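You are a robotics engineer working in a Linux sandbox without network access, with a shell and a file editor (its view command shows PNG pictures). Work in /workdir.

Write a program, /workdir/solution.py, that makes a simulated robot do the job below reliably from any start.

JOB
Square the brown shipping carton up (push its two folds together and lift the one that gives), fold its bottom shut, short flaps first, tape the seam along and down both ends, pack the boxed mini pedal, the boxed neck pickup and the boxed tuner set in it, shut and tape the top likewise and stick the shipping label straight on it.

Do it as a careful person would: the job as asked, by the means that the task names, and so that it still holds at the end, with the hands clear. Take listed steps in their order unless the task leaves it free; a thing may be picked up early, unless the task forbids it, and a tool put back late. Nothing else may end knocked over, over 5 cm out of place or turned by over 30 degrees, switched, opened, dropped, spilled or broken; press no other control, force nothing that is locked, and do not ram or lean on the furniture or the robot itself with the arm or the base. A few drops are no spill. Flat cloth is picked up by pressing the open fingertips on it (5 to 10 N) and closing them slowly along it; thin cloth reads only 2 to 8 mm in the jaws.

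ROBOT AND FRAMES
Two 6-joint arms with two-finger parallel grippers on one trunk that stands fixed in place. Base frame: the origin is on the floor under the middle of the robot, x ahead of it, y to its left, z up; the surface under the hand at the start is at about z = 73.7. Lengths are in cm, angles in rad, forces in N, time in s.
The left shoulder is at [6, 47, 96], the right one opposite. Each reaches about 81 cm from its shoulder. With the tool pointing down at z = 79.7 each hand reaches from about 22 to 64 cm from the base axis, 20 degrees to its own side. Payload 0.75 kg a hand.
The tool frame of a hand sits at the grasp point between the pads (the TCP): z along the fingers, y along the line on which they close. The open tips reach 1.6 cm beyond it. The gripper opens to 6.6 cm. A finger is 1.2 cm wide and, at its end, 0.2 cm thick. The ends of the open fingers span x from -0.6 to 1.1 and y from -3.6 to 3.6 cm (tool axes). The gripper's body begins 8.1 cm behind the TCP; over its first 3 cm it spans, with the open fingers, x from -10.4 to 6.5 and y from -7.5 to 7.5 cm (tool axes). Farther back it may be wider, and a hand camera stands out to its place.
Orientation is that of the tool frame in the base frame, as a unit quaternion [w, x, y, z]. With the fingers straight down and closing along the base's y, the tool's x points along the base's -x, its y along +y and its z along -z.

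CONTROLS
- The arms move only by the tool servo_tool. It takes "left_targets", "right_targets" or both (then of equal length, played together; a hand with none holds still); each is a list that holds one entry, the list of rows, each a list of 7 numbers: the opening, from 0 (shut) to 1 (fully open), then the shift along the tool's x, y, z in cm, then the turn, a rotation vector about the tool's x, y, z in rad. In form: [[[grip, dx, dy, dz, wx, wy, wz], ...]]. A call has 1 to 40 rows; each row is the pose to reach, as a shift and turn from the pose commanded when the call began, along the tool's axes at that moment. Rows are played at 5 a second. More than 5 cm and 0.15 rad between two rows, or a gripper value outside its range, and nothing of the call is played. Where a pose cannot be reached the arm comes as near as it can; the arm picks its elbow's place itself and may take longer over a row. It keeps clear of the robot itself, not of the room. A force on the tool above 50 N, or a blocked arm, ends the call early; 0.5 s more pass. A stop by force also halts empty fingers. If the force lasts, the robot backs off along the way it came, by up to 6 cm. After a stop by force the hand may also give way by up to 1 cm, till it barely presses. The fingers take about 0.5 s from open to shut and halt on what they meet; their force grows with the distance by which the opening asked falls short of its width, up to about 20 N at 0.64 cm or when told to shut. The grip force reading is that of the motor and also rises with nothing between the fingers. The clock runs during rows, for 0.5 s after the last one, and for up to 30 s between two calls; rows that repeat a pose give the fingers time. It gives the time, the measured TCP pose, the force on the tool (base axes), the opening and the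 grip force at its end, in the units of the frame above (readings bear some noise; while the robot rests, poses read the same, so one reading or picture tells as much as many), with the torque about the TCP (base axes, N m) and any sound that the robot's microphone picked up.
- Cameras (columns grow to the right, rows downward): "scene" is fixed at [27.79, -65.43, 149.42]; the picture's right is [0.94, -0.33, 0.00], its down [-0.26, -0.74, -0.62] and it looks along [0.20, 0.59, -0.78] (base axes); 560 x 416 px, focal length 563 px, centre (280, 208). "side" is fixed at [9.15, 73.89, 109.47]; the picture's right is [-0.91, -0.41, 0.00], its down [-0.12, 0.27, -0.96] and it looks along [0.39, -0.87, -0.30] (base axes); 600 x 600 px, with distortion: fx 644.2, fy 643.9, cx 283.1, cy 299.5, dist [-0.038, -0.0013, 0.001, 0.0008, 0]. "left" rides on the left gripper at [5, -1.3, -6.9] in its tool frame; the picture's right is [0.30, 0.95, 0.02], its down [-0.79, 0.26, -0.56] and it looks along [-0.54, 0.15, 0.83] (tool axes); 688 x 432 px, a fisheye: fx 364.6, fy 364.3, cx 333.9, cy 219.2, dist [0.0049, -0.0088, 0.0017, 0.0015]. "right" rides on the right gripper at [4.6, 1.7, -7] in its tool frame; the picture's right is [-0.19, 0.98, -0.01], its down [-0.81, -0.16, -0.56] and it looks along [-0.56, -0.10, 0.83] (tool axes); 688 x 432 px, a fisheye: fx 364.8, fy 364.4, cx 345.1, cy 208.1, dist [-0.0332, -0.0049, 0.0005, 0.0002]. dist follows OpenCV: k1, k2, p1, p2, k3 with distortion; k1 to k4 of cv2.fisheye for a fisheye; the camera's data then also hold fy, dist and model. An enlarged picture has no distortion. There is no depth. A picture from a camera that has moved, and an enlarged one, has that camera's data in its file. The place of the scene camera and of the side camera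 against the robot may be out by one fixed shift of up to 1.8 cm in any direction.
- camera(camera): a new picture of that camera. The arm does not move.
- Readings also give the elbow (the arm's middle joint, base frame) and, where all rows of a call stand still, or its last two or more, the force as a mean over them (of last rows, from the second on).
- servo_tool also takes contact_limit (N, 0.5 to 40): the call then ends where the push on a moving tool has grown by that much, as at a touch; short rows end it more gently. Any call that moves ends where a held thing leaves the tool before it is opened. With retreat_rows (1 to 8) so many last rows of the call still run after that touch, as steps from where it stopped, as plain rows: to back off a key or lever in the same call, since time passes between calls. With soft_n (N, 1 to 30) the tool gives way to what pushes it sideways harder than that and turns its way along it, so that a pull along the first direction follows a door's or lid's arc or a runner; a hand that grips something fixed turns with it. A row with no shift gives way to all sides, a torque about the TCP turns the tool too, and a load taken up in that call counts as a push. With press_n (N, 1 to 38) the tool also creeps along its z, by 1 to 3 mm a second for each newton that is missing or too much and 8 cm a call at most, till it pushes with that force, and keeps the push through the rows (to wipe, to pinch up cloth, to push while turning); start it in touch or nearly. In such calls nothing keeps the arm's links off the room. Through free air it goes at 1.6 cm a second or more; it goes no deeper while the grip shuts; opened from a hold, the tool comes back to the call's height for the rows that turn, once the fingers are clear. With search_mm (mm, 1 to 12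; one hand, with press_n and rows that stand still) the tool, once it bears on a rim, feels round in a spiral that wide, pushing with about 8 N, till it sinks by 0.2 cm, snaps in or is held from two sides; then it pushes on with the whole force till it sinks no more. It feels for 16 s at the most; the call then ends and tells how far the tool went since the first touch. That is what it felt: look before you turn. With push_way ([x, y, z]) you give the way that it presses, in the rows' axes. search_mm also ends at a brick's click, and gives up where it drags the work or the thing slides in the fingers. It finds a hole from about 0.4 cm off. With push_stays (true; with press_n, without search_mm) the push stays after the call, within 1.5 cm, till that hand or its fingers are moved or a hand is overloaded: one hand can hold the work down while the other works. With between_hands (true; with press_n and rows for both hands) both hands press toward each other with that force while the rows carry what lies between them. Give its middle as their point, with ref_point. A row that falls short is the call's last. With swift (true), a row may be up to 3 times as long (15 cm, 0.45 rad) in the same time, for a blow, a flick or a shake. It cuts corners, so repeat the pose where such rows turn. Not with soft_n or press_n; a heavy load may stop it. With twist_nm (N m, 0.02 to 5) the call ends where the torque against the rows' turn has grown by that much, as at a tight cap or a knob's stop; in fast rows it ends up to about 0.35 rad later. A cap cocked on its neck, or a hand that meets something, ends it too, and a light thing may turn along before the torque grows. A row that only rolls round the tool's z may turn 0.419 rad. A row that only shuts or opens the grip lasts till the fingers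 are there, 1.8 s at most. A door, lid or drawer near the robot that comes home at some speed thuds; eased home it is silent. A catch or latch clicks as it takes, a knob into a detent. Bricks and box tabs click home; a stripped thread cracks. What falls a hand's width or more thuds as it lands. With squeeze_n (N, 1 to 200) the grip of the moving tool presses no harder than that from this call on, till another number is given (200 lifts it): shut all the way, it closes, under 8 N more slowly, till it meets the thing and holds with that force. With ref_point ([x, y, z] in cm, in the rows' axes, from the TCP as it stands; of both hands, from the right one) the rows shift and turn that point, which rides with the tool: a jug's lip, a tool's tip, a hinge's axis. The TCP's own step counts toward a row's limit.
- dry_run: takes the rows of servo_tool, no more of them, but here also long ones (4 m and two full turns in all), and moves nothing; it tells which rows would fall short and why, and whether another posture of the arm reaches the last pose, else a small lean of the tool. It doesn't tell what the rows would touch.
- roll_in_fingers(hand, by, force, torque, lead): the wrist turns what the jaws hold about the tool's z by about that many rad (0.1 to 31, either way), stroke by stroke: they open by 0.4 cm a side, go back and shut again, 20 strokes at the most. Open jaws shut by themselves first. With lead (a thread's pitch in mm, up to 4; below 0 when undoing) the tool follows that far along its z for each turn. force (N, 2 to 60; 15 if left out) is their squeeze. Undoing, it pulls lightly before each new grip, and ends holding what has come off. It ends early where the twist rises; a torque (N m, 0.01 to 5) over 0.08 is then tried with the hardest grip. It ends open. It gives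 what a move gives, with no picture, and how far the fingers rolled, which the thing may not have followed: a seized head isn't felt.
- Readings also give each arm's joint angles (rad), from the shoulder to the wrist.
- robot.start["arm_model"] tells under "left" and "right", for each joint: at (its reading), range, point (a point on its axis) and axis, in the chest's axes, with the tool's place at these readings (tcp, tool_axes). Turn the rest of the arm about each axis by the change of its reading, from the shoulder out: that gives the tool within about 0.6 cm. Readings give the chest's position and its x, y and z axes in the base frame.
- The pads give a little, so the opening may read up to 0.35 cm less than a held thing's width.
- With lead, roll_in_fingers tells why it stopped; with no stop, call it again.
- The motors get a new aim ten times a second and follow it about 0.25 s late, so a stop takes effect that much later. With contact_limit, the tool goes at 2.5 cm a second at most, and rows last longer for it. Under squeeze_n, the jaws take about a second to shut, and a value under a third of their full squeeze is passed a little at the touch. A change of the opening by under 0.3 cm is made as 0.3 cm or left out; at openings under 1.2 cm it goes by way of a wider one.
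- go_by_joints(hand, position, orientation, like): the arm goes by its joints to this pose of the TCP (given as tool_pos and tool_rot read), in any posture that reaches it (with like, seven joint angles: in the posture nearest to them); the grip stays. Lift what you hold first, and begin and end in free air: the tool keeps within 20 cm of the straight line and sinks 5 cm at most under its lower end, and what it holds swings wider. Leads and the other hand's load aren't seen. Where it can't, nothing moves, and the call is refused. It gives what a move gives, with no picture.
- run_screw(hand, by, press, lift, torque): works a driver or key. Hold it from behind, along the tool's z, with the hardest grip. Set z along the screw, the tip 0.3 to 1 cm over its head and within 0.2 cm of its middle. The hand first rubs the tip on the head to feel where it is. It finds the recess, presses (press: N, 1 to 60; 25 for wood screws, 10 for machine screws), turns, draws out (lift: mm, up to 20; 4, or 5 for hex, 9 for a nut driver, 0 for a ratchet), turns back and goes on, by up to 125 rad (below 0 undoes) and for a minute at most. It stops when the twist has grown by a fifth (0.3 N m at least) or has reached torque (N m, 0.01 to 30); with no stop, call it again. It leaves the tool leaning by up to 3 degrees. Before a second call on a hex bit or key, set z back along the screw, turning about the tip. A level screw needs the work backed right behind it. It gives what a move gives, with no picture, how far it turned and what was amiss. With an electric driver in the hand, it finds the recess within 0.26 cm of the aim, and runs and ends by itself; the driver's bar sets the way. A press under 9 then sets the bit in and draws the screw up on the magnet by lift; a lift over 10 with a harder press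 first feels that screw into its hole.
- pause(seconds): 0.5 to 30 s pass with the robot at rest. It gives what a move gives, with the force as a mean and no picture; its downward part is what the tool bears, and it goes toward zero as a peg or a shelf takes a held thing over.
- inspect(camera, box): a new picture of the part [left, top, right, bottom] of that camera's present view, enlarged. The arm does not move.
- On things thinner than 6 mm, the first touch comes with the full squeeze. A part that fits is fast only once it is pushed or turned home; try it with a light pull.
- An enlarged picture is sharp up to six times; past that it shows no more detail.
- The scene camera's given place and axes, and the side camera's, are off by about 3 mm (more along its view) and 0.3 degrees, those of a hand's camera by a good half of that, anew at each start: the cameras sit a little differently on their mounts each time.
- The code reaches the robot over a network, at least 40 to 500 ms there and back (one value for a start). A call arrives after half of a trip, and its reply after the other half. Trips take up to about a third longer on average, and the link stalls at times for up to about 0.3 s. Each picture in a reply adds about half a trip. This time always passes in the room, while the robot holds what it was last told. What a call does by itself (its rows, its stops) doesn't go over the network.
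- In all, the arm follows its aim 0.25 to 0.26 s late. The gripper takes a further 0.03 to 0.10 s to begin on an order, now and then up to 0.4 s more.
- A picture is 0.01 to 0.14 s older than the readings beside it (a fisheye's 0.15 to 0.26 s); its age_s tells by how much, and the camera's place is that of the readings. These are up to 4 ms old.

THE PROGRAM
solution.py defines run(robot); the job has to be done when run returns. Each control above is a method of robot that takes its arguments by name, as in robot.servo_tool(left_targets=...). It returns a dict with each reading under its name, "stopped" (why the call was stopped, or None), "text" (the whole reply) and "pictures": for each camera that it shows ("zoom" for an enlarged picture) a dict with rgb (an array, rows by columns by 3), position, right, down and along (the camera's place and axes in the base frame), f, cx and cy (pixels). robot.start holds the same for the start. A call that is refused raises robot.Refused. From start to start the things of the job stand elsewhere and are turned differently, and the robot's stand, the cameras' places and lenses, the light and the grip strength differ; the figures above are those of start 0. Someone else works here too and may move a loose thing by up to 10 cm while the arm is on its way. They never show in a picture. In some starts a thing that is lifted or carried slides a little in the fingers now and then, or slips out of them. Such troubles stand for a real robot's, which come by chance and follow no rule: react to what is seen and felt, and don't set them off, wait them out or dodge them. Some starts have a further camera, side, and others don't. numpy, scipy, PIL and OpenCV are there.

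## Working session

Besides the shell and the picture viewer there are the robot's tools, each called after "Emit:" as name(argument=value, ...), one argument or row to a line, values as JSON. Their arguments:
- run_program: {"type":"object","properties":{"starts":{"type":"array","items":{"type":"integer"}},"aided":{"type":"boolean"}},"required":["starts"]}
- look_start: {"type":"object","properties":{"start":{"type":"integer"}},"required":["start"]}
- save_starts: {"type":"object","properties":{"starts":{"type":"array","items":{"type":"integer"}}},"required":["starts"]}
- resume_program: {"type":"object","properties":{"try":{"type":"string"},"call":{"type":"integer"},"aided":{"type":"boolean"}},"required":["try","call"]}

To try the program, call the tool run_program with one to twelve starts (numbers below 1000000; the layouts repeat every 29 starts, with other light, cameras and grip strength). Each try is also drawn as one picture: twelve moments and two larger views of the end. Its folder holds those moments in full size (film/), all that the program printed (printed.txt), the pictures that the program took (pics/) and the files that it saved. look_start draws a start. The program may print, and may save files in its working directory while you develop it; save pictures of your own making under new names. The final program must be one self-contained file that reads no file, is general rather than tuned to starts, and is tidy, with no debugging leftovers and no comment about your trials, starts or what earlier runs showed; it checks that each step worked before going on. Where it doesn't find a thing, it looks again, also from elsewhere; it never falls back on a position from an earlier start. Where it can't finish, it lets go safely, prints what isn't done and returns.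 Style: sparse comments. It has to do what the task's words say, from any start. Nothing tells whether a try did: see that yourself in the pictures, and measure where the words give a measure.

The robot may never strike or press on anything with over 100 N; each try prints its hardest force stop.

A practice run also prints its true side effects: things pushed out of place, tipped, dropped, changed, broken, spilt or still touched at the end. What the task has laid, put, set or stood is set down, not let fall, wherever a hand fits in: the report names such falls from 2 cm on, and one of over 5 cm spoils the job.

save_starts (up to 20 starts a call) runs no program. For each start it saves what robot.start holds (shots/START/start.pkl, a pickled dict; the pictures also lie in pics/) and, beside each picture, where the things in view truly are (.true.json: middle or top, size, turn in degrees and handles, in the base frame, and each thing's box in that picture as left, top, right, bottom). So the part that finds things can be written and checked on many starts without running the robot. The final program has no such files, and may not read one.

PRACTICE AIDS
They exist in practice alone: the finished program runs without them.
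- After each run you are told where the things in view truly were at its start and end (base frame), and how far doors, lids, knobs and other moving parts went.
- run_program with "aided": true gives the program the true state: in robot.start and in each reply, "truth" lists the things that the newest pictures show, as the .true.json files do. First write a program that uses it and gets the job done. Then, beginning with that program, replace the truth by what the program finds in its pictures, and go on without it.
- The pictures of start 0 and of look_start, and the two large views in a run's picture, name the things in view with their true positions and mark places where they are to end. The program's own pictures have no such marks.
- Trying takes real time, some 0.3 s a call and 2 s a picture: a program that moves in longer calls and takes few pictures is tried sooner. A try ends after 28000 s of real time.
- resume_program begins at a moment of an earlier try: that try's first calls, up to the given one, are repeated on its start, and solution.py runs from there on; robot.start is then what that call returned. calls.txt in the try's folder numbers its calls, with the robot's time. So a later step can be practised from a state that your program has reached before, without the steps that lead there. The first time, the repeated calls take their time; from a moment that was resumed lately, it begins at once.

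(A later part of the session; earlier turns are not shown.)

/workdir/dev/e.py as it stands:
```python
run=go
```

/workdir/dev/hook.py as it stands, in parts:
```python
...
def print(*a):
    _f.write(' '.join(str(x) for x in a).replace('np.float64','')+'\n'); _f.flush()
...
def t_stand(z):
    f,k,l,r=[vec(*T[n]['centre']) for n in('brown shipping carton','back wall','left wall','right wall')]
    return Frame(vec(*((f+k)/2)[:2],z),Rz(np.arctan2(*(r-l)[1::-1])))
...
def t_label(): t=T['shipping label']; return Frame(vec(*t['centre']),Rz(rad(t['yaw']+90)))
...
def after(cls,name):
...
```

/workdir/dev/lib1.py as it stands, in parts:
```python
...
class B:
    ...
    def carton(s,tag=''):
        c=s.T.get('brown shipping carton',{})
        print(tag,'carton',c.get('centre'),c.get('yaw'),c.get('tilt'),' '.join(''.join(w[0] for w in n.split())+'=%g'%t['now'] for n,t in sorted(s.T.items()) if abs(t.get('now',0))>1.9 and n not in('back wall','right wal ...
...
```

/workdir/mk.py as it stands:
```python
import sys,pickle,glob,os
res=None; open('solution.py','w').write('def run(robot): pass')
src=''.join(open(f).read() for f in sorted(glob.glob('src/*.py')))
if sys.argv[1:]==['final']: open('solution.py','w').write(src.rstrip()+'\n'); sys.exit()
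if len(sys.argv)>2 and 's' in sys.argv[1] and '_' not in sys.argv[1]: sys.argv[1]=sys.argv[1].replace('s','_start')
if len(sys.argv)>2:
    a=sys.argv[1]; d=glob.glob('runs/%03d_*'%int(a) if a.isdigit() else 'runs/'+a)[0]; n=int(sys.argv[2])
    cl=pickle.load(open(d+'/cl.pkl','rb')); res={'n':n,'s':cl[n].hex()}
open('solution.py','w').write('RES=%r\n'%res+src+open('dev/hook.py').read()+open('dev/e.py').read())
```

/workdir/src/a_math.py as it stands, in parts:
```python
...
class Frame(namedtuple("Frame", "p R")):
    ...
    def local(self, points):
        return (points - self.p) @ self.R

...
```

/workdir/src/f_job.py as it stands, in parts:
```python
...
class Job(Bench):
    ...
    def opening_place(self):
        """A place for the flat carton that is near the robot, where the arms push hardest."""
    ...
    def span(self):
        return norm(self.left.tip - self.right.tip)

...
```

View /workdir/m.png

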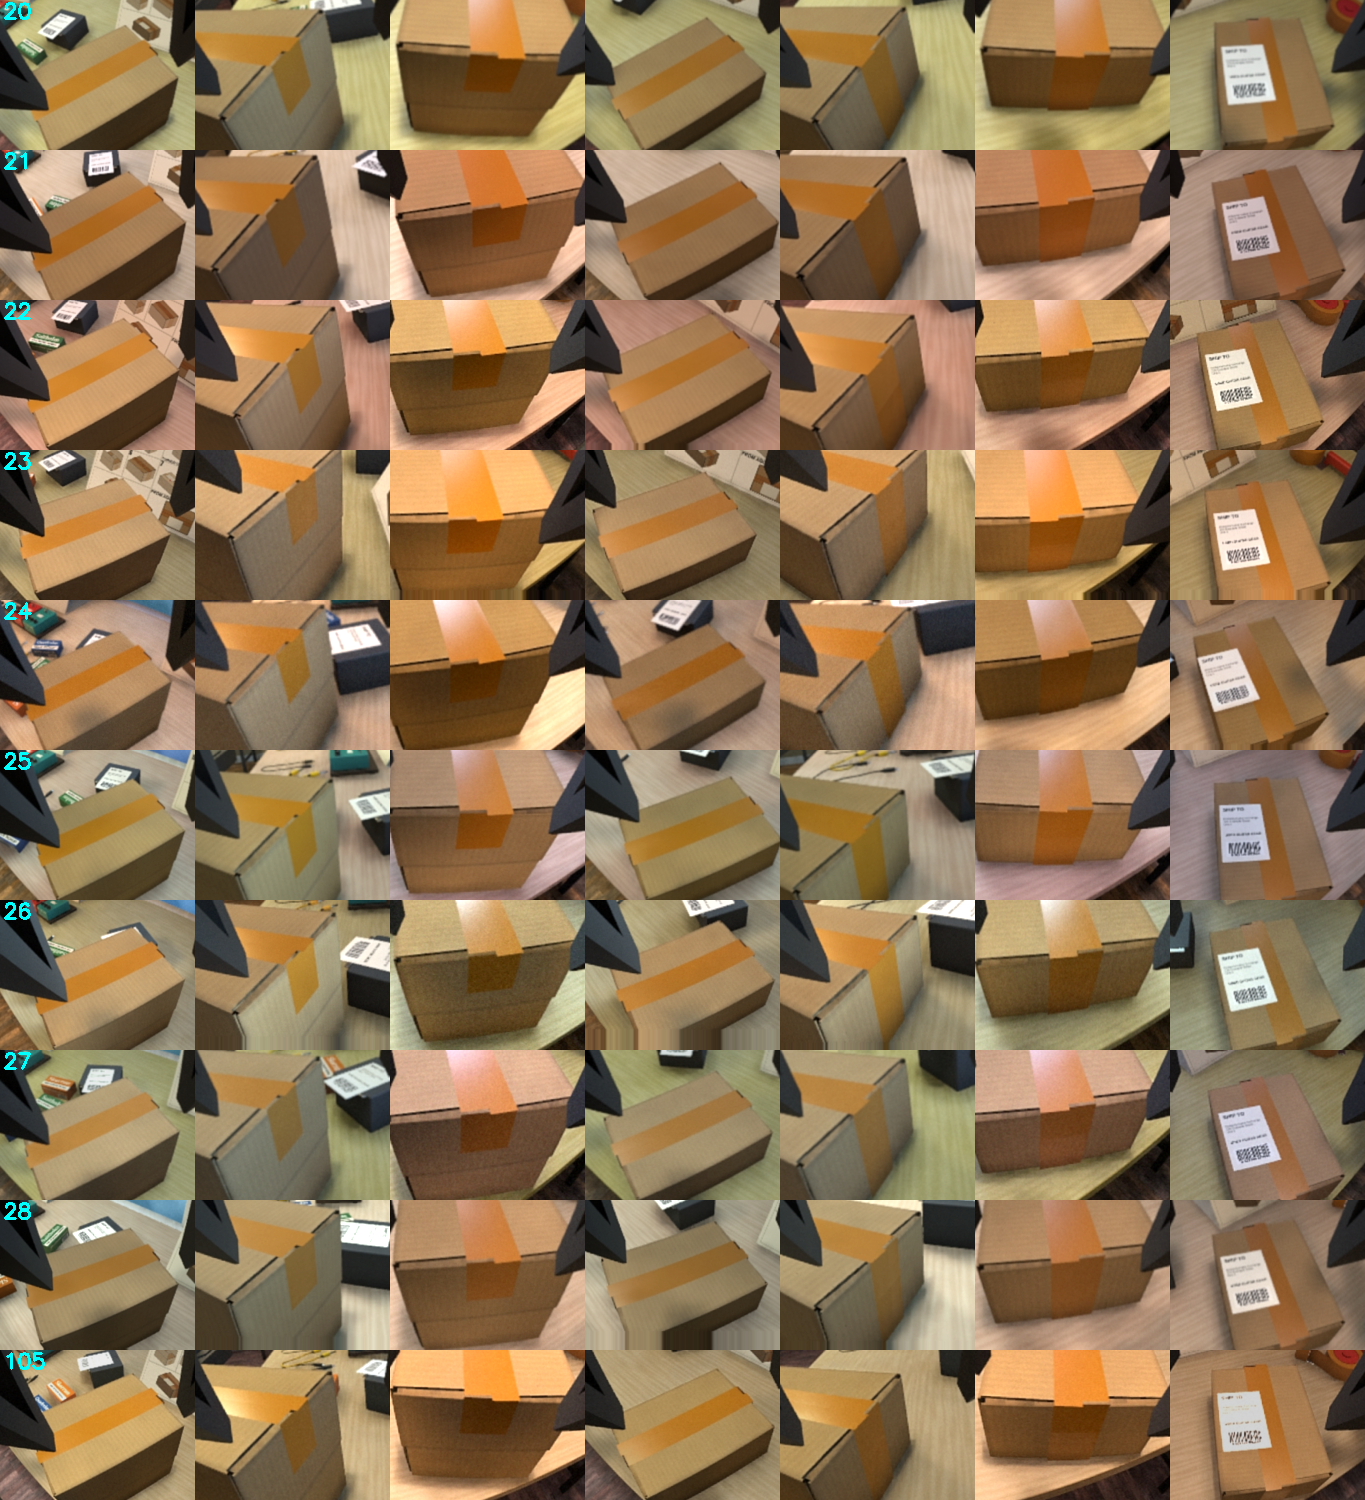

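View /workdir/runs/150_start24/film.png

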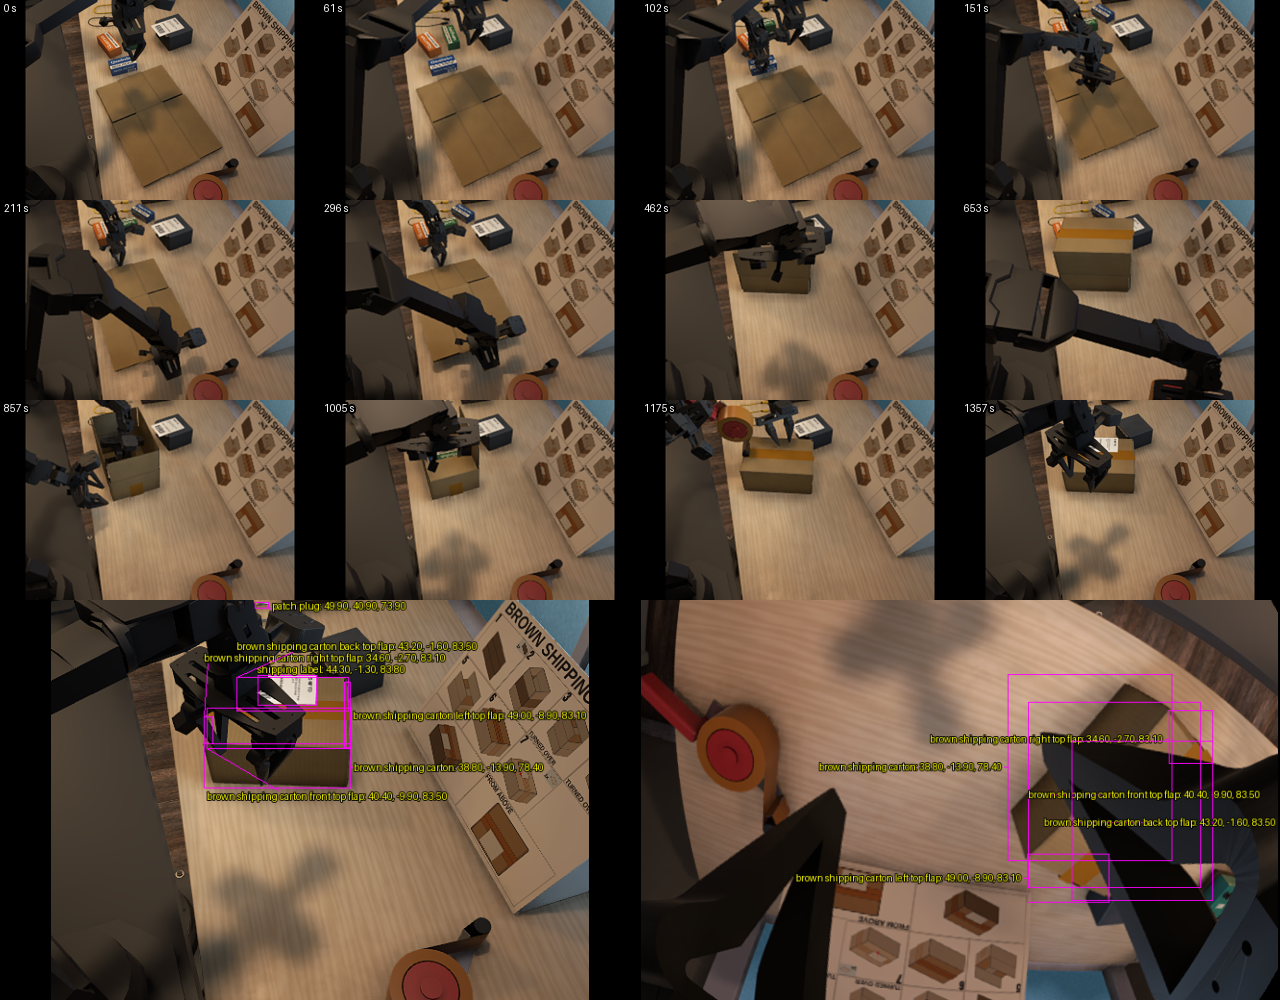

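```bash
cd /workdir && cat >> dev/hook.py <<'EOF'
@after(Job,'seat_on_folds')
def _(j,r,f,n): print(' seat',ROB.n,r,n,np.round([j.floor[a] for a in j.arms],2),'span %.2f'%j.span(),f.p[:2].round(),j.opening_place().p[:2],round(j.opening_place().yaw,2))
@after(Job,'aim_label')
def _(j,r): print(' aim',T and j.carton.local(t_stand(j.table).p)[:2].round(1),T and j.carton.local(t_label().p).round(1),j.carton.local(r.p).round(1))
EOF
python3 mk.py
```

```text
(no output)
```

Emit:
run_program(
  starts=[24,50,53,54,55,56,57,82],
  aided=true,
)

```text
start 24: the program ran to its end; ended at 1256 s after 619 calls; force stops 0; side effects: none; picture: runs/151_start24/film.png
truly, at the start (base frame, cm): brown shipping carton middle [39.0, -17.4, 73.4], turned -83.0 degrees; boxed mini pedal middle [34.2, 12.3, 75.3], turned 104.0 degrees; brown shipping carton inside top [34.6, -18.0, 82.0], turned -83.0 degrees; boxed neck pickup middle [36.3, -0.4, 75.0], turned 0.0 degrees; boxed tuner set middle [43.8, 14.0, 75.1], turned -92.0 degrees; shipping label middle [58.1, 8.6, 80.7], turned -82.0 degrees; brown shipping carton left wall middle [38.6, -14.0, 74.1], turned to 2.0 degrees (shut 90.0, open 0.0); brown shipping carton left bottom flap middle [29.6, -15.1, 74.1], turned to 0.0 degrees (shut 90.0, open 0.0); brown shipping carton front bottom flap middle [29.7, -18.6, 73.4], turned to 0.0 degrees (shut 90.0, open 0.0); brown shipping carton back wall middle [41.2, -34.3, 74.4], turned to 178.0 degrees (shut 90.0, open 0.0); brown shipping carton back bottom flap middle [31.9, -35.5, 74.4], turned to 0.0 degrees (shut 90.0, open 0.0); brown shipping carton left top flap middle [47.5, -12.8, 74.1], turned to 0.0 degrees (shut 90.0, open 0.0); brown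 shipping carton front top flap middle [48.3, -16.2, 73.4], turned to 0.0 degrees (shut 90.0, open 0.0); brown shipping carton right wall middle [41.6, -37.8, 73.7], turned to 2.0 degrees (shut 90.0, open 0.0); brown shipping carton right bottom flap middle [32.7, -38.9, 73.7], turned to -0.0 degrees (shut 90.0, open 0.0); brown shipping carton back top flap middle [50.5, -33.1, 74.4], turned to 0.0 degrees (shut 90.0, open 0.0)
truly, at the end (base frame, cm): brown shipping carton middle [38.1, -13.6, 78.4], turned 156.0 degrees; boxed mini pedal middle [42.5, -2.7, 75.6], turned -114.0 degrees; boxed neck pickup middle [38.8, -10.9, 75.7], turned -24.0 degrees; boxed tuner set middle [42.3, -3.5, 79.6], turned -114.0 degrees; shipping label middle [42.7, -2.5, 83.7], turned -117.0 degrees; power lead middle [35.8, 30.6, 73.5]; patch lead middle [39.2, 39.7, 73.6]; brown shipping carton front top flap middle [39.9, -9.7, 83.5], turned to 90.2 degrees (shut 90.0, open 0.0); power plug middle [44.3, 25.9, 73.8], turned -92.0 degrees; patch plug middle [48.2, 34.4, 73.9], turned -102.0 degrees; power plug middle [46.0, 28.4, 73.8], turned -124.0 degrees; patch plug middle [49.9, 40.9, 73.9], turned -99.0 degrees; brown shipping carton left top flap middle [48.5, -8.9, 83.1], turned to 90.0 degrees (shut 90.0, open 0.0); brown shipping carton right top flap middle [34.2, -2.2, 83.1], turned to 90.0 degrees (shut 90.0, open 0.0); red tape gun middle [44.3, -59.9, 76.1], turned 53.0 degrees; brown shipping carton back top flap middle [42.8, -1.4, 83.5], turned to 90.3 degrees (shut 90.0, open 0.0)
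truly, parts that move: brown shipping carton left wall turns from 90 (shut) to 0 (open) degrees: 2 at the start, 2 to 135 on the way, 87.8 at the end; brown shipping carton left bottom flap turns from 90 (shut) to 0 (open) degrees: 0 at the start, 0 to 149.1 on the way, 89.7 at the end; brown shipping carton front bottom flap turns from 90 (shut) to 0 (open) degrees: 0 at the start, -0.4 to 90.3 on the way, 90 at the end; brown shipping carton back wall turns from 90 (shut) to 0 (open) degrees: 178 at the start, 45 to 178 on the way, 92.2 at the end; brown shipping carton back bottom flap turns from 90 (shut) to 0 (open) degrees: 0 at the start, 0 to 90.3 on the way, 90 at the end; brown shipping carton left top flap turns from 90 (shut) to 0 (open) degrees: 0 at the start, 0 to 148.7 on the way, 90 at the end; brown shipping carton front top flap turns from 90 (shut) to 0 (open) degrees: 0 at the start, -2 to 90.3 on the way, 90.2 at the end; brown shipping carton right wall turns from 90 (shut) to 0 (open) degrees: 2 at the start, 2 to 135 on the way, 87.8 at the end

start 50: the program ran to its end; ended at 1062 s after 543 calls; force stops 0; side effects: none; picture: runs/151_start50/film.png
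truly, at the start (base frame, cm): brown shipping carton middle [37.7, -5.9, 74.9], turned -62.0 degrees; boxed mini pedal middle [43.2, 23.8, 76.8], turned 71.0 degrees; brown shipping carton inside top [33.8, -8.1, 83.5], turned -62.0 degrees; boxed neck pickup middle [31.6, 15.5, 76.5], turned -90.0 degrees; boxed tuner set middle [50.5, 16.7, 76.6], turned 99.0 degrees; shipping label middle [68.0, 15.0, 82.2], turned -52.0 degrees; brown shipping carton left bottom flap middle [28.2, -7.1, 75.5], turned to 0.0 degrees (shut 90.0, open 0.0); brown shipping carton front bottom flap middle [29.5, -10.4, 74.9], turned to 0.0 degrees (shut 90.0, open 0.0); brown shipping carton left wall middle [36.1, -2.9, 75.5], turned to 2.0 degrees (shut 90.0, open 0.0); brown shipping carton left top flap middle [44.0, 1.4, 75.5], turned to 0.0 degrees (shut 90.0, open 0.0); brown shipping carton front top flap middle [46.0, -1.5, 74.9], turned to 0.0 degrees (shut 90.0, open 0.0); brown shipping carton back bottom flap middle [37.5, -25.4, 75.8], turned to 0.0 degrees (shut 90.0, open 0.0); brown shipping carton back wall middle [45.8, -20.9, 75.8], turned to 178.0 degrees (shut 90.0, open 0.0); power plug middle [43.5, 39.6, 75.2], turned -91.0 degrees; power lead middle [35.0, 42.8, 74.9]; brown shipping carton right bottom flap middle [39.5, -28.3, 75.2], turned to -0.0 degrees (shut 90.0, open 0.0)
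truly, at the end (base frame, cm): brown shipping carton middle [38.2, -14.8, 79.9], turned 153.0 degrees; boxed mini pedal middle [43.0, -4.2, 77.1], turned 63.0 degrees; brown shipping carton inside top [42.2, -7.1, 75.5], turned 153.0 degrees; boxed neck pickup middle [39.3, -12.2, 77.2], turned -27.0 degrees; boxed tuner set middle [43.0, -4.7, 81.1], turned -117.0 degrees; shipping label middle [43.9, -3.3, 85.2], turned -118.0 degrees; power lead middle [35.0, 42.8, 74.9]; brown shipping carton front top flap middle [40.2, -10.9, 85.0], turned to 90.2 degrees (shut 90.0, open 0.0); power plug middle [43.5, 39.6, 75.2], turned -91.0 degrees; patch lead middle [37.9, 49.3, 75.0]; power plug middle [46.4, 43.1, 75.2], turned -93.0 degrees; brown shipping carton left top flap middle [48.9, -10.7, 84.6], turned to 90.0 degrees (shut 90.0, open 0.0); patch plug middle [48.2, 44.8, 75.3], turned -97.0 degrees; brown shipping carton right top flap middle [35.0, -3.2, 84.6], turned to 90.0 degrees (shut 90.0, open 0.0); red tape gun middle [51.9, -47.7, 77.6], turned 19.0 degrees; brown shipping carton back top flap middle [43.7, -2.9, 85.0], turned to 90.3 degrees (shut 90.0, open 0.0)
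truly, parts that move: brown shipping carton left bottom flap turns from 90 (shut) to 0 (open) degrees: 0 at the start, 0 to 149.9 on the way, 89.7 at the end; brown shipping carton front bottom flap turns from 90 (shut) to 0 (open) degrees: 0 at the start, -0.9 to 90.3 on the way, 90 at the end; brown shipping carton left wall turns from 90 (shut) to 0 (open) degrees: 2 at the start, 2 to 135 on the way, 87.8 at the end; brown shipping carton left top flap turns from 90 (shut) to 0 (open) degrees: 0 at the start, 0 to 149.6 on the way, 90 at the end; brown shipping carton front top flap turns from 90 (shut) to 0 (open) degrees: 0 at the start, -1.1 to 90.3 on the way, 90.2 at the end; brown shipping carton back bottom flap turns from 90 (shut) to 0 (open) degrees: 0 at the start, 0 to 90.3 on the way, 90 at the end; brown shipping carton back wall turns from 90 (shut) to 0 (open) degrees: 178 at the start, 45 to 178 on the way, 92.2 at the end; brown shipping carton right bottom flap turns from 90 (shut) to 0 (open) degrees: -0 at the start, -0 to 148.6 on the way, 89.7 at the end

start 53: the program ran to its end; ended at 1328 s after 692 calls; force stops 0; side effects: none; picture: runs/151_start53/film.png
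truly, at the start (base frame, cm): brown shipping carton middle [39.0, -17.5, 73.4], turned -83.0 degrees; boxed mini pedal middle [34.2, 12.3, 75.3], turned 104.0 degrees; brown shipping carton inside top [34.6, -18.0, 82.0], turned -83.0 degrees; boxed neck pickup middle [36.3, -0.5, 75.0], turned 0.0 degrees; boxed tuner set middle [43.8, 14.0, 75.1], turned -92.0 degrees; shipping label middle [58.1, 8.6, 80.7], turned -82.0 degrees; brown shipping carton back wall middle [41.2, -34.3, 74.4], turned to 178.0 degrees (shut 90.0, open 0.0); brown shipping carton back top flap middle [50.5, -33.1, 74.4], turned to 0.0 degrees (shut 90.0, open 0.0); brown shipping carton left wall middle [38.6, -14.0, 74.1], turned to 2.0 degrees (shut 90.0, open 0.0); brown shipping carton front top flap middle [48.3, -16.3, 73.4], turned to 0.0 degrees (shut 90.0, open 0.0); brown shipping carton right wall middle [41.6, -37.8, 73.7], turned to 2.0 degrees (shut 90.0, open 0.0); brown shipping carton left top flap middle [47.5, -12.8, 74.1], turned to 0.0 degrees (shut 90.0, open 0.0); brown shipping carton back bottom flap middle [31.9, -35.5, 74.4], turned to 0.0 degrees (shut 90.0, open 0.0); brown shipping carton right top flap middle [50.5, -36.6, 73.7], turned to -0.0 degrees (shut 90.0, open 0.0); brown shipping carton front bottom flap middle [29.7, -18.6, 73.4], turned to 0.0 degrees (shut 90.0, open 0.0); brown shipping carton left bottom flap middle [29.6, -15.1, 74.1], turned to 0.0 degrees (shut 90.0, open 0.0)
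truly, at the end (base frame, cm): brown shipping carton middle [38.1, -14.6, 78.4], turned 155.0 degrees; boxed mini pedal middle [42.8, -3.8, 75.6], turned -115.0 degrees; brown shipping carton inside top [41.8, -6.7, 74.0], turned 155.0 degrees; boxed neck pickup middle [39.2, -12.0, 75.7], turned -25.0 degrees; boxed tuner set middle [42.5, -4.5, 79.6], turned -115.0 degrees; shipping label middle [39.9, -2.9, 83.7], turned -150.0 degrees; brown shipping carton front top flap middle [39.9, -10.7, 83.5], turned to 90.2 degrees (shut 90.0, open 0.0); brown shipping carton right top flap middle [34.4, -3.1, 83.1], turned to 90.0 degrees (shut 90.0, open 0.0); brown shipping carton back top flap middle [43.1, -2.5, 83.5], turned to 90.3 degrees (shut 90.0, open 0.0); power lead middle [35.8, 30.7, 73.5]; power plug middle [44.4, 25.9, 73.8], turned -95.0 degrees; power plug middle [46.0, 28.4, 73.8], turned -122.0 degrees; brown shipping carton back wall middle [44.9, 1.4, 78.4], turned to 92.2 degrees (shut 90.0, open 0.0); brown shipping carton left top flap middle [48.6, -10.0, 83.1], turned to 90.0 degrees (shut 90.0, open 0.0); brown shipping carton right wall middle [30.5, -1.4, 78.4], turned to 87.8 degrees (shut 90.0, open 0.0); patch plug middle [48.3, 34.4, 73.9], turned -102.0 degrees
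truly, parts that move: brown shipping carton back wall turns from 90 (shut) to 0 (open) degrees: 178 at the start, 45 to 178 on the way, 92.2 at the end; brown shipping carton back top flap turns from 90 (shut) to 0 (open) degrees: 0 at the start, -0.6 to 90.3 on the way, 90.3 at the end; brown shipping carton left wall turns from 90 (shut) to 0 (open) degrees: 2 at the start, 2 to 135 on the way, 87.8 at the end; brown shipping carton front top flap turns from 90 (shut) to 0 (open) degrees: 0 at the start, -1.5 to 90.3 on the way, 90.2 at the end; brown shipping carton right wall turns from 90 (shut) to 0 (open) degrees: 2 at the start, 2 to 135 on the way, 87.8 at the end; brown shipping carton left top flap turns from 90 (shut) to 0 (open) degrees: 0 at the start, 0 to 150.5 on the way, 90 at the end; brown shipping carton back bottom flap turns from 90 (shut) to 0 (open) degrees: 0 at the start, 0 to 90.3 on the way, 90 at the end; brown shipping carton right top flap turns from 90 (shut) to 0 (open) degrees: -0 at the start, -2.9 to 149.3 on the way, 90 at the end

start 54: the program ran to its end; ended at 1171 s after 540 calls; force stops 0; side effects: none; picture: runs/151_start54/film.png
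truly, at the start (base frame, cm): brown shipping carton middle [43.5, -10.8, 73.6], turned -103.0 degrees; boxed mini pedal middle [45.9, 11.1, 75.5], turned 127.0 degrees; brown shipping carton inside top [39.1, -9.8, 82.3], turned -103.0 degrees; boxed neck pickup middle [31.1, 23.2, 75.2], turned -75.0 degrees; boxed tuner set middle [53.2, 17.6, 75.3], turned 89.0 degrees; shipping label middle [65.2, 11.3, 81.0], turned -75.0 degrees; brown shipping carton back wall middle [39.7, -27.3, 74.6], turned to 178.0 degrees (shut 90.0, open 0.0); brown shipping carton back bottom flap middle [30.5, -25.2, 74.6], turned to 0.0 degrees (shut 90.0, open 0.0); brown shipping carton front bottom flap middle [34.3, -8.7, 73.6], turned to 0.0 degrees (shut 90.0, open 0.0); brown shipping carton left wall middle [44.2, -7.3, 74.3], turned to 2.0 degrees (shut 90.0, open 0.0); brown shipping carton left bottom flap middle [35.5, -5.3, 74.3], turned to 0.0 degrees (shut 90.0, open 0.0); brown shipping carton right wall middle [38.9, -30.8, 73.9], turned to 2.0 degrees (shut 90.0, open 0.0); brown shipping carton right bottom flap middle [30.1, -28.7, 73.9], turned to -0.0 degrees (shut 90.0, open 0.0); brown shipping carton back top flap middle [48.8, -29.4, 74.6], turned to 0.0 degrees (shut 90.0, open 0.0); brown shipping carton front top flap middle [52.6, -12.8, 73.6], turned to 0.0 degrees (shut 90.0, open 0.0); brown shipping carton left top flap middle [53.0, -9.3, 74.3], turned to 0.0 degrees (shut 90.0, open 0.0)
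truly, at the end (base frame, cm): brown shipping carton middle [38.0, -15.2, 78.7], turned 152.0 degrees; boxed mini pedal middle [42.8, -4.6, 75.9], turned -117.0 degrees; brown shipping carton inside top [42.0, -7.5, 74.2], turned 152.0 degrees; boxed neck pickup middle [38.9, -12.5, 75.9], turned -28.0 degrees; boxed tuner set middle [42.7, -5.2, 79.9], turned -117.0 degrees; shipping label middle [43.7, -3.8, 84.0], turned -119.0 degrees; power lead middle [38.6, 31.4, 73.9]; brown shipping carton front top flap middle [40.0, -11.3, 83.7], turned to 90.2 degrees (shut 90.0, open 0.0); patch lead middle [39.6, 40.5, 73.8]; power plug middle [43.8, 38.1, 74.1], turned -83.0 degrees; patch plug middle [42.5, 49.2, 74.1], turned -40.0 degrees; brown shipping carton left top flap middle [48.7, -11.1, 83.4], turned to 90.0 degrees (shut 90.0, open 0.0); brown shipping carton right top flap middle [34.8, -3.6, 83.4], turned to 90.0 degrees (shut 90.0, open 0.0); power plug middle [51.8, 31.3, 74.0], turned -84.0 degrees; patch plug middle [50.0, 45.9, 74.1], turned -72.0 degrees; red tape gun middle [52.2, -46.4, 76.3], turned 2.0 degrees
truly, parts that move: brown shipping carton back wall turns from 90 (shut) to 0 (open) degrees: 178 at the start, 45 to 178 on the way, 92.2 at the end; brown shipping carton back bottom flap turns from 90 (shut) to 0 (open) degrees: 0 at the start, 0 to 90.3 on the way, 90 at the end; brown shipping carton front bottom flap turns from 90 (shut) to 0 (open) degrees: 0 at the start, -0.4 to 90.3 on the way, 90 at the end; brown shipping carton left wall turns from 90 (shut) to 0 (open) degrees: 2 at the start, 2 to 135 on the way, 87.8 at the end; brown shipping carton left bottom flap turns from 90 (shut) to 0 (open) degrees: 0 at the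 start, 0 to 150.1 on the way, 89.7 at the end; brown shipping carton right wall turns from 90 (shut) to 0 (open) degrees: 2 at the start, 2 to 135 on the way, 87.8 at the end; brown shipping carton right bottom flap turns from 90 (shut) to 0 (open) degrees: -0 at the start, -0 to 148.6 on the way, 89.7 at the end; brown shipping carton back top flap turns from 90 (shut) to 0 (open) degrees: 0 at the start, -1.5 to 90.3 on the way, 90.3 at the end

start 55: the program ran to its end; ended at 1239 s after 580 calls; force stops 0; side effects: none; picture: runs/151_start55/film.png
truly, at the start (base frame, cm): brown shipping carton middle [39.1, -9.0, 73.5], turned -87.0 degrees; boxed mini pedal middle [42.6, 12.1, 75.5], turned -96.0 degrees; brown shipping carton inside top [34.7, -9.3, 82.2], turned -87.0 degrees; boxed neck pickup middle [34.0, 16.2, 75.2], turned -118.0 degrees; boxed tuner set middle [50.4, 10.2, 75.3], turned 78.0 degrees; shipping label middle [62.4, 4.9, 80.9], turned -122.0 degrees; brown shipping carton back wall middle [40.1, -26.0, 74.5], turned to 178.0 degrees (shut 90.0, open 0.0); brown shipping carton back bottom flap middle [30.7, -26.5, 74.5], turned to 0.0 degrees (shut 90.0, open 0.0); brown shipping carton front bottom flap middle [29.8, -9.5, 73.5], turned to 0.0 degrees (shut 90.0, open 0.0); brown shipping carton left wall middle [38.9, -5.5, 74.2], turned to 2.0 degrees (shut 90.0, open 0.0); brown shipping carton back top flap middle [49.4, -25.5, 74.5], turned to 0.0 degrees (shut 90.0, open 0.0); brown shipping carton left bottom flap middle [29.9, -6.0, 74.2], turned to 0.0 degrees (shut 90.0, open 0.0); brown shipping carton front top flap middle [48.5, -8.5, 73.5], turned to 0.0 degrees (shut 90.0, open 0.0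); brown shipping carton left top flap middle [47.9, -5.0, 74.2], turned to 0.0 degrees (shut 90.0, open 0.0); power lead middle [43.8, 28.9, 73.8]; power plug middle [49.9, 35.6, 73.9], turned -62.0 degrees
truly, at the end (base frame, cm): brown shipping carton middle [37.8, -13.7, 78.6], turned 155.0 degrees; boxed mini pedal middle [42.6, -3.0, 75.8], turned -115.0 degrees; brown shipping carton inside top [41.4, -5.9, 74.1], turned 155.0 degrees; boxed neck pickup middle [38.6, -11.0, 75.9], turned 155.0 degrees; boxed tuner set middle [42.1, -3.7, 79.8], turned -115.0 degrees; shipping label middle [42.9, -1.9, 83.9], turned -114.0 degrees; brown shipping carton front top flap middle [39.6, -9.8, 83.6], turned to 90.2 degrees (shut 90.0, open 0.0); power lead middle [43.8, 28.9, 73.8]; patch lead middle [43.7, 39.8, 73.7]; power plug middle [49.9, 35.6, 73.9], turned -62.0 degrees; brown shipping carton left top flap middle [48.2, -9.2, 83.3], turned to 90.3 degrees (shut 90.0, open 0.0); red tape gun middle [40.8, -53.5, 76.3], turned -31.0 degrees; brown shipping carton right top flap middle [34.1, -2.3, 83.3], turned to 90.0 degrees (shut 90.0, open 0.0); power plug middle [53.9, 31.8, 73.9], turned -76.0 degrees; patch plug middle [54.3, 42.2, 74.0], turned -59.0 degrees; brown shipping carton back top flap middle [42.7, -1.6, 83.7], turned to 90.1 degrees (shut 90.0, open 0.0)
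truly, parts that move: brown shipping carton back wall turns from 90 (shut) to 0 (open) degrees: 178 at the start, 45 to 178 on the way, 92.2 at the end; brown shipping carton back bottom flap turns from 90 (shut) to 0 (open) degrees: 0 at the start, 0 to 90.3 on the way, 90 at the end; brown shipping carton front bottom flap turns from 90 (shut) to 0 (open) degrees: 0 at the start, -1 to 90.3 on the way, 90 at the end; brown shipping carton left wall turns from 90 (shut) to 0 (open) degrees: 2 at the start, 2 to 135 on the way, 87.8 at the end; brown shipping carton back top flap turns from 90 (shut) to 0 (open) degrees: 0 at the start, -0.4 to 90.1 on the way, 90.1 at the end; brown shipping carton left bottom flap turns from 90 (shut) to 0 (open) degrees: 0 at the start, 0 to 149.7 on the way, 89.7 at the end; brown shipping carton front top flap turns from 90 (shut) to 0 (open) degrees: 0 at the start, -1.4 to 90.3 on the way, 90.2 at the end; brown shipping carton left top flap turns from 90 (shut) to 0 (open) degrees: 0 at the start, 0 to 151.6 on the way, 90.3 at the end

start 56: the program ran to its end; ended at 1166 s after 583 calls; force stops 0; side effects: none; picture: runs/151_start56/film.png
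truly, at the start (base frame, cm): brown shipping carton middle [39.5, -8.0, 74.6], turned -58.0 degrees; boxed mini pedal middle [30.6, 12.9, 76.5], turned -87.0 degrees; brown shipping carton inside top [35.7, -10.4, 83.2], turned -58.0 degrees; boxed neck pickup middle [40.2, 17.8, 76.2], turned -88.0 degrees; boxed tuner set middle [48.9, 20.7, 76.3], turned -84.0 degrees; shipping label middle [62.1, 12.0, 81.9], turned -62.0 degrees; brown shipping carton left bottom flap middle [30.0, -9.8, 75.2], turned to 0.0 degrees (shut 90.0, open 0.0); brown shipping carton front bottom flap middle [31.5, -13.0, 74.6], turned to 0.0 degrees (shut 90.0, open 0.0); brown shipping carton left wall middle [37.6, -5.1, 75.2], turned to 2.0 degrees (shut 90.0, open 0.0); brown shipping carton left top flap middle [45.3, -0.3, 75.2], turned to 0.0 degrees (shut 90.0, open 0.0); brown shipping carton front top flap middle [47.5, -3.1, 74.6], turned to 0.0 degrees (shut 90.0, open 0.0); brown shipping carton back bottom flap middle [40.5, -27.4, 75.5], turned to 0.0 degrees (shut 90.0, open 0.0); brown shipping carton back wall middle [48.5, -22.5, 75.5], turned to 178.0 degrees (shut 90.0, open 0.0); brown shipping carton right bottom flap middle [42.7, -30.2, 74.9], turned to -0.0 degrees (shut 90.0, open 0.0); brown shipping carton right wall middle [50.3, -25.5, 74.9], turned to 2.0 degrees (shut 90.0, open 0.0); brown shipping carton back top flap middle [56.4, -17.5, 75.5], turned to 0.0 degrees (shut 90.0, open 0.0)
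truly, at the end (base frame, cm): brown shipping carton middle [38.1, -14.2, 79.6], turned 156.0 degrees; boxed mini pedal middle [42.3, -3.3, 76.8], turned -114.0 degrees; brown shipping carton inside top [41.6, -6.3, 75.2], turned 156.0 degrees; boxed neck pickup middle [38.8, -11.5, 76.9], turned -24.0 degrees; boxed tuner set middle [42.4, -4.2, 80.8], turned 66.0 degrees; shipping label middle [42.9, -2.7, 84.9], turned -116.0 degrees; power lead middle [36.7, 34.7, 74.6]; patch lead middle [36.8, 42.7, 74.7]; brown shipping carton front top flap middle [39.8, -10.3, 84.7], turned to 90.3 degrees (shut 90.0, open 0.0); power plug middle [45.7, 28.8, 74.9], turned -111.0 degrees; power plug middle [47.5, 36.7, 74.9], turned -95.0 degrees; patch plug middle [48.1, 42.5, 75.1], turned -77.0 degrees; brown shipping carton left top flap middle [48.5, -9.5, 84.3], turned to 90.0 degrees (shut 90.0, open 0.0); brown shipping carton right top flap middle [34.2, -2.9, 84.3], turned to 90.0 degrees (shut 90.0, open 0.0); red tape gun middle [53.4, -47.5, 77.3], turned 38.0 degrees; brown shipping carton back top flap middle [42.9, -2.1, 84.7], turned to 90.3 degrees (shut 90.0, open 0.0)
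truly, parts that move: brown shipping carton left bottom flap turns from 90 (shut) to 0 (open) degrees: 0 at the start, 0 to 148.6 on the way, 89.7 at the end; brown shipping carton front bottom flap turns from 90 (shut) to 0 (open) degrees: 0 at the start, -0.5 to 90.3 on the way, 90 at the end; brown shipping carton left wall turns from 90 (shut) to 0 (open) degrees: 2 at the start, 2 to 135 on the way, 88.2 at the end; brown shipping carton left top flap turns from 90 (shut) to 0 (open) degrees: 0 at the start, 0 to 147.6 on the way, 90 at the end; brown shipping carton front top flap turns from 90 (shut) to 0 (open) degrees: 0 at the start, -2.3 to 90.3 on the way, 90.3 at the end; brown shipping carton back bottom flap turns from 90 (shut) to 0 (open) degrees: 0 at the start, 0 to 90.3 on the way, 90 at the end; brown shipping carton back wall turns from 90 (shut) to 0 (open) degrees: 178 at the start, 45 to 178 on the way, 91.8 at the end; brown shipping carton right bottom flap turns from 90 (shut) to 0 (open) degrees: -0 at the start, -0 to 147.1 on the way, 89.7 at the end

start 57: the program ran to its end; ended at 1250 s after 575 calls; force stops 0; side effects: none; picture: runs/151_start57/film.png
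truly, at the start (base frame, cm): brown shipping carton middle [33.7, -13.3, 73.3], turned -66.0 degrees; boxed mini pedal middle [29.4, 8.2, 75.2], turned 94.0 degrees; brown shipping carton inside top [29.6, -15.1, 82.0], turned -66.0 degrees; boxed neck pickup middle [44.0, 12.4, 74.9], turned -10.0 degrees; boxed tuner set middle [53.2, 26.2, 75.0], turned 16.0 degrees; shipping label middle [59.6, 12.5, 80.6], turned -106.0 degrees; brown shipping carton left top flap middle [40.6, -6.5, 74.0], turned to 0.0 degrees (shut 90.0, open 0.0); brown shipping carton left wall middle [32.3, -10.1, 74.0], turned to 2.0 degrees (shut 90.0, open 0.0); label feeder middle [62.1, 11.8, 76.9], turned -106.0 degrees; brown shipping carton left bottom flap middle [24.1, -13.7, 74.0], turned to 0.0 degrees (shut 90.0, open 0.0); brown shipping carton front bottom flap middle [25.1, -17.0, 73.3], turned to 0.0 degrees (shut 90.0, open 0.0); power lead middle [33.4, 31.2, 73.4]; power plug middle [45.8, 31.9, 73.7], turned -90.0 degrees; brown shipping carton front top flap middle [42.3, -9.5, 73.3], turned to 0.0 degrees (shut 90.0, open 0.0); brown shipping carton back wall middle [40.5, -28.9, 74.3], turned to 178.0 degrees (shut 90.0, open 0.0); brown shipping carton back bottom flap middle [31.9, -32.6, 74.3], turned to 0.0 degrees (shut 90.0, open 0.0)
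truly, at the end (base frame, cm): brown shipping carton middle [38.0, -14.5, 78.4], turned 155.0 degrees; boxed mini pedal middle [42.8, -3.8, 75.6], turned 65.0 degrees; brown shipping carton inside top [41.7, -6.6, 73.9], turned 155.0 degrees; boxed neck pickup middle [39.0, -11.9, 75.6], turned 155.0 degrees; boxed tuner set middle [42.5, -4.5, 79.6], turned 65.0 degrees; shipping label middle [43.1, -2.8, 83.7], turned -115.0 degrees; power lead middle [33.4, 31.2, 73.4]; power plug middle [37.4, 40.3, 73.7], turned -36.0 degrees; brown shipping carton front top flap middle [39.8, -10.6, 83.4], turned to 90.3 degrees (shut 90.0, open 0.0); patch plug middle [38.3, 43.2, 73.8], turned -90.0 degrees; patch lead middle [28.3, 45.8, 73.5]; patch plug middle [38.3, 48.4, 73.8], turned -90.0 degrees; power plug middle [45.8, 31.9, 73.7], turned -90.0 degrees; red tape gun middle [43.3, -53.9, 76.0], turned 72.0 degrees; brown shipping carton left top flap middle [48.4, -9.9, 83.0], turned to 90.1 degrees (shut 90.0, open 0.0); brown shipping carton right top flap middle [34.3, -3.0, 83.0], turned to 90.0 degrees (shut 90.0, open 0.0)
truly, parts that move: brown shipping carton left top flap turns from 90 (shut) to 0 (open) degrees: 0 at the start, 0 to 151.1 on the way, 90.1 at the end; brown shipping carton left wall turns from 90 (shut) to 0 (open) degrees: 2 at the start, 2 to 135 on the way, 87.8 at the end; brown shipping carton left bottom flap turns from 90 (shut) to 0 (open) degrees: 0 at the start, 0 to 149.2 on the way, 89.7 at the end; brown shipping carton front bottom flap turns from 90 (shut) to 0 (open) degrees: 0 at the start, -1.3 to 90.3 on the way, 90 at the end; brown shipping carton front top flap turns from 90 (shut) to 0 (open) degrees: 0 at the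 start, -1.1 to 90.3 on the way, 90.3 at the end; brown shipping carton back wall turns from 90 (shut) to 0 (open) degrees: 178 at the start, 45 to 178 on the way, 92.2 at the end; brown shipping carton back bottom flap turns from 90 (shut) to 0 (open) degrees: 0 at the start, 0 to 90.3 on the way, 90 at the end; brown shipping carton right bottom flap turns from 90 (shut) to 0 (open) degrees: -0 at the start, -0 to 149.3 on the way, 89.7 at the end

start 82: the program ran to its end; ended at 1172 s after 573 calls; force stops 0; side effects: none; picture: runs/151_start82/film.png
truly, at the start (base frame, cm): brown shipping carton middle [39.0, -17.4, 73.4], turned -83.0 degrees; boxed mini pedal middle [34.2, 12.3, 75.3], turned 104.0 degrees; brown shipping carton inside top [34.6, -18.0, 82.0], turned -83.0 degrees; boxed neck pickup middle [36.3, -0.4, 75.0], turned 0.0 degrees; boxed tuner set middle [43.8, 14.0, 75.1], turned -92.0 degrees; shipping label middle [58.1, 8.6, 80.7], turned -82.0 degrees; brown shipping carton front bottom flap middle [29.7, -18.6, 73.4], turned to 0.0 degrees (shut 90.0, open 0.0); brown shipping carton left bottom flap middle [29.6, -15.1, 74.1], turned to 0.0 degrees (shut 90.0, open 0.0); brown shipping carton left wall middle [38.6, -14.0, 74.1], turned to 2.0 degrees (shut 90.0, open 0.0); brown shipping carton back bottom flap middle [31.9, -35.5, 74.4], turned to 0.0 degrees (shut 90.0, open 0.0); brown shipping carton back wall middle [41.2, -34.3, 74.4], turned to 178.0 degrees (shut 90.0, open 0.0); brown shipping carton right bottom flap middle [32.7, -38.9, 73.7], turned to -0.0 degrees (shut 90.0, open 0.0); brown shipping carton left top flap middle [47.5, -12.8, 74.1], turned to 0.0 degrees (shut 90.0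, open 0.0); brown shipping carton right wall middle [41.6, -37.8, 73.7], turned to 2.0 degrees (shut 90.0, open 0.0); brown shipping carton front top flap middle [48.3, -16.2, 73.4], turned to 0.0 degrees (shut 90.0, open 0.0); brown shipping carton back top flap middle [50.5, -33.1, 74.4], turned to 0.0 degrees (shut 90.0, open 0.0)
truly, at the end (base frame, cm): brown shipping carton middle [38.2, -14.6, 78.4], turned 153.0 degrees; boxed mini pedal middle [43.1, -4.0, 75.6], turned -117.0 degrees; brown shipping carton inside top [42.1, -6.9, 74.0], turned 153.0 degrees; boxed neck pickup middle [39.2, -12.0, 75.7], turned -27.0 degrees; boxed tuner set middle [43.0, -4.8, 79.6], turned -116.0 degrees; shipping label middle [43.2, -3.5, 83.7], turned -119.0 degrees; power lead middle [35.8, 30.7, 73.5]; patch lead middle [39.2, 39.7, 73.6]; brown shipping carton front top flap middle [40.2, -10.8, 83.5], turned to 90.2 degrees (shut 90.0, open 0.0); power plug middle [44.4, 25.9, 73.8], turned -95.0 degrees; power plug middle [46.0, 28.4, 73.8], turned -123.0 degrees; patch plug middle [48.2, 34.3, 73.9], turned -102.0 degrees; patch plug middle [49.9, 40.9, 73.9], turned -99.0 degrees; brown shipping carton left top flap middle [48.8, -10.4, 83.1], turned to 90.0 degrees (shut 90.0, open 0.0); brown shipping carton right top flap middle [34.9, -3.1, 83.1], turned to 90.0 degrees (shut 90.0, open 0.0); power plug middle [48.8, 48.7, 73.7], turned -96.0 degrees
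truly, parts that move: brown shipping carton front bottom flap turns from 90 (shut) to 0 (open) degrees: 0 at the start, 0 to 90.3 on the way, 90 at the end; brown shipping carton left bottom flap turns from 90 (shut) to 0 (open) degrees: 0 at the start, 0 to 149 on the way, 89.7 at the end; brown shipping carton left wall turns from 90 (shut) to 0 (open) degrees: 2 at the start, 2 to 135 on the way, 87.8 at the end; brown shipping carton back bottom flap turns from 90 (shut) to 0 (open) degrees: 0 at the start, 0 to 90.3 on the way, 90 at the end; brown shipping carton back wall turns from 90 (shut) to 0 (open) degrees: 178 at the start, 45 to 178 on the way, 92.2 at the end; brown shipping carton right bottom flap turns from 90 (shut) to 0 (open) degrees: -0 at the start, -0 to 148.5 on the way, 89.7 at the end; brown shipping carton left top flap turns from 90 (shut) to 0 (open) degrees: 0 at the start, 0 to 148.4 on the way, 90 at the end; brown shipping carton right wall turns from 90 (shut) to 0 (open) degrees: 2 at the start, 2 to 135 on the way, 87.8 at the end
```

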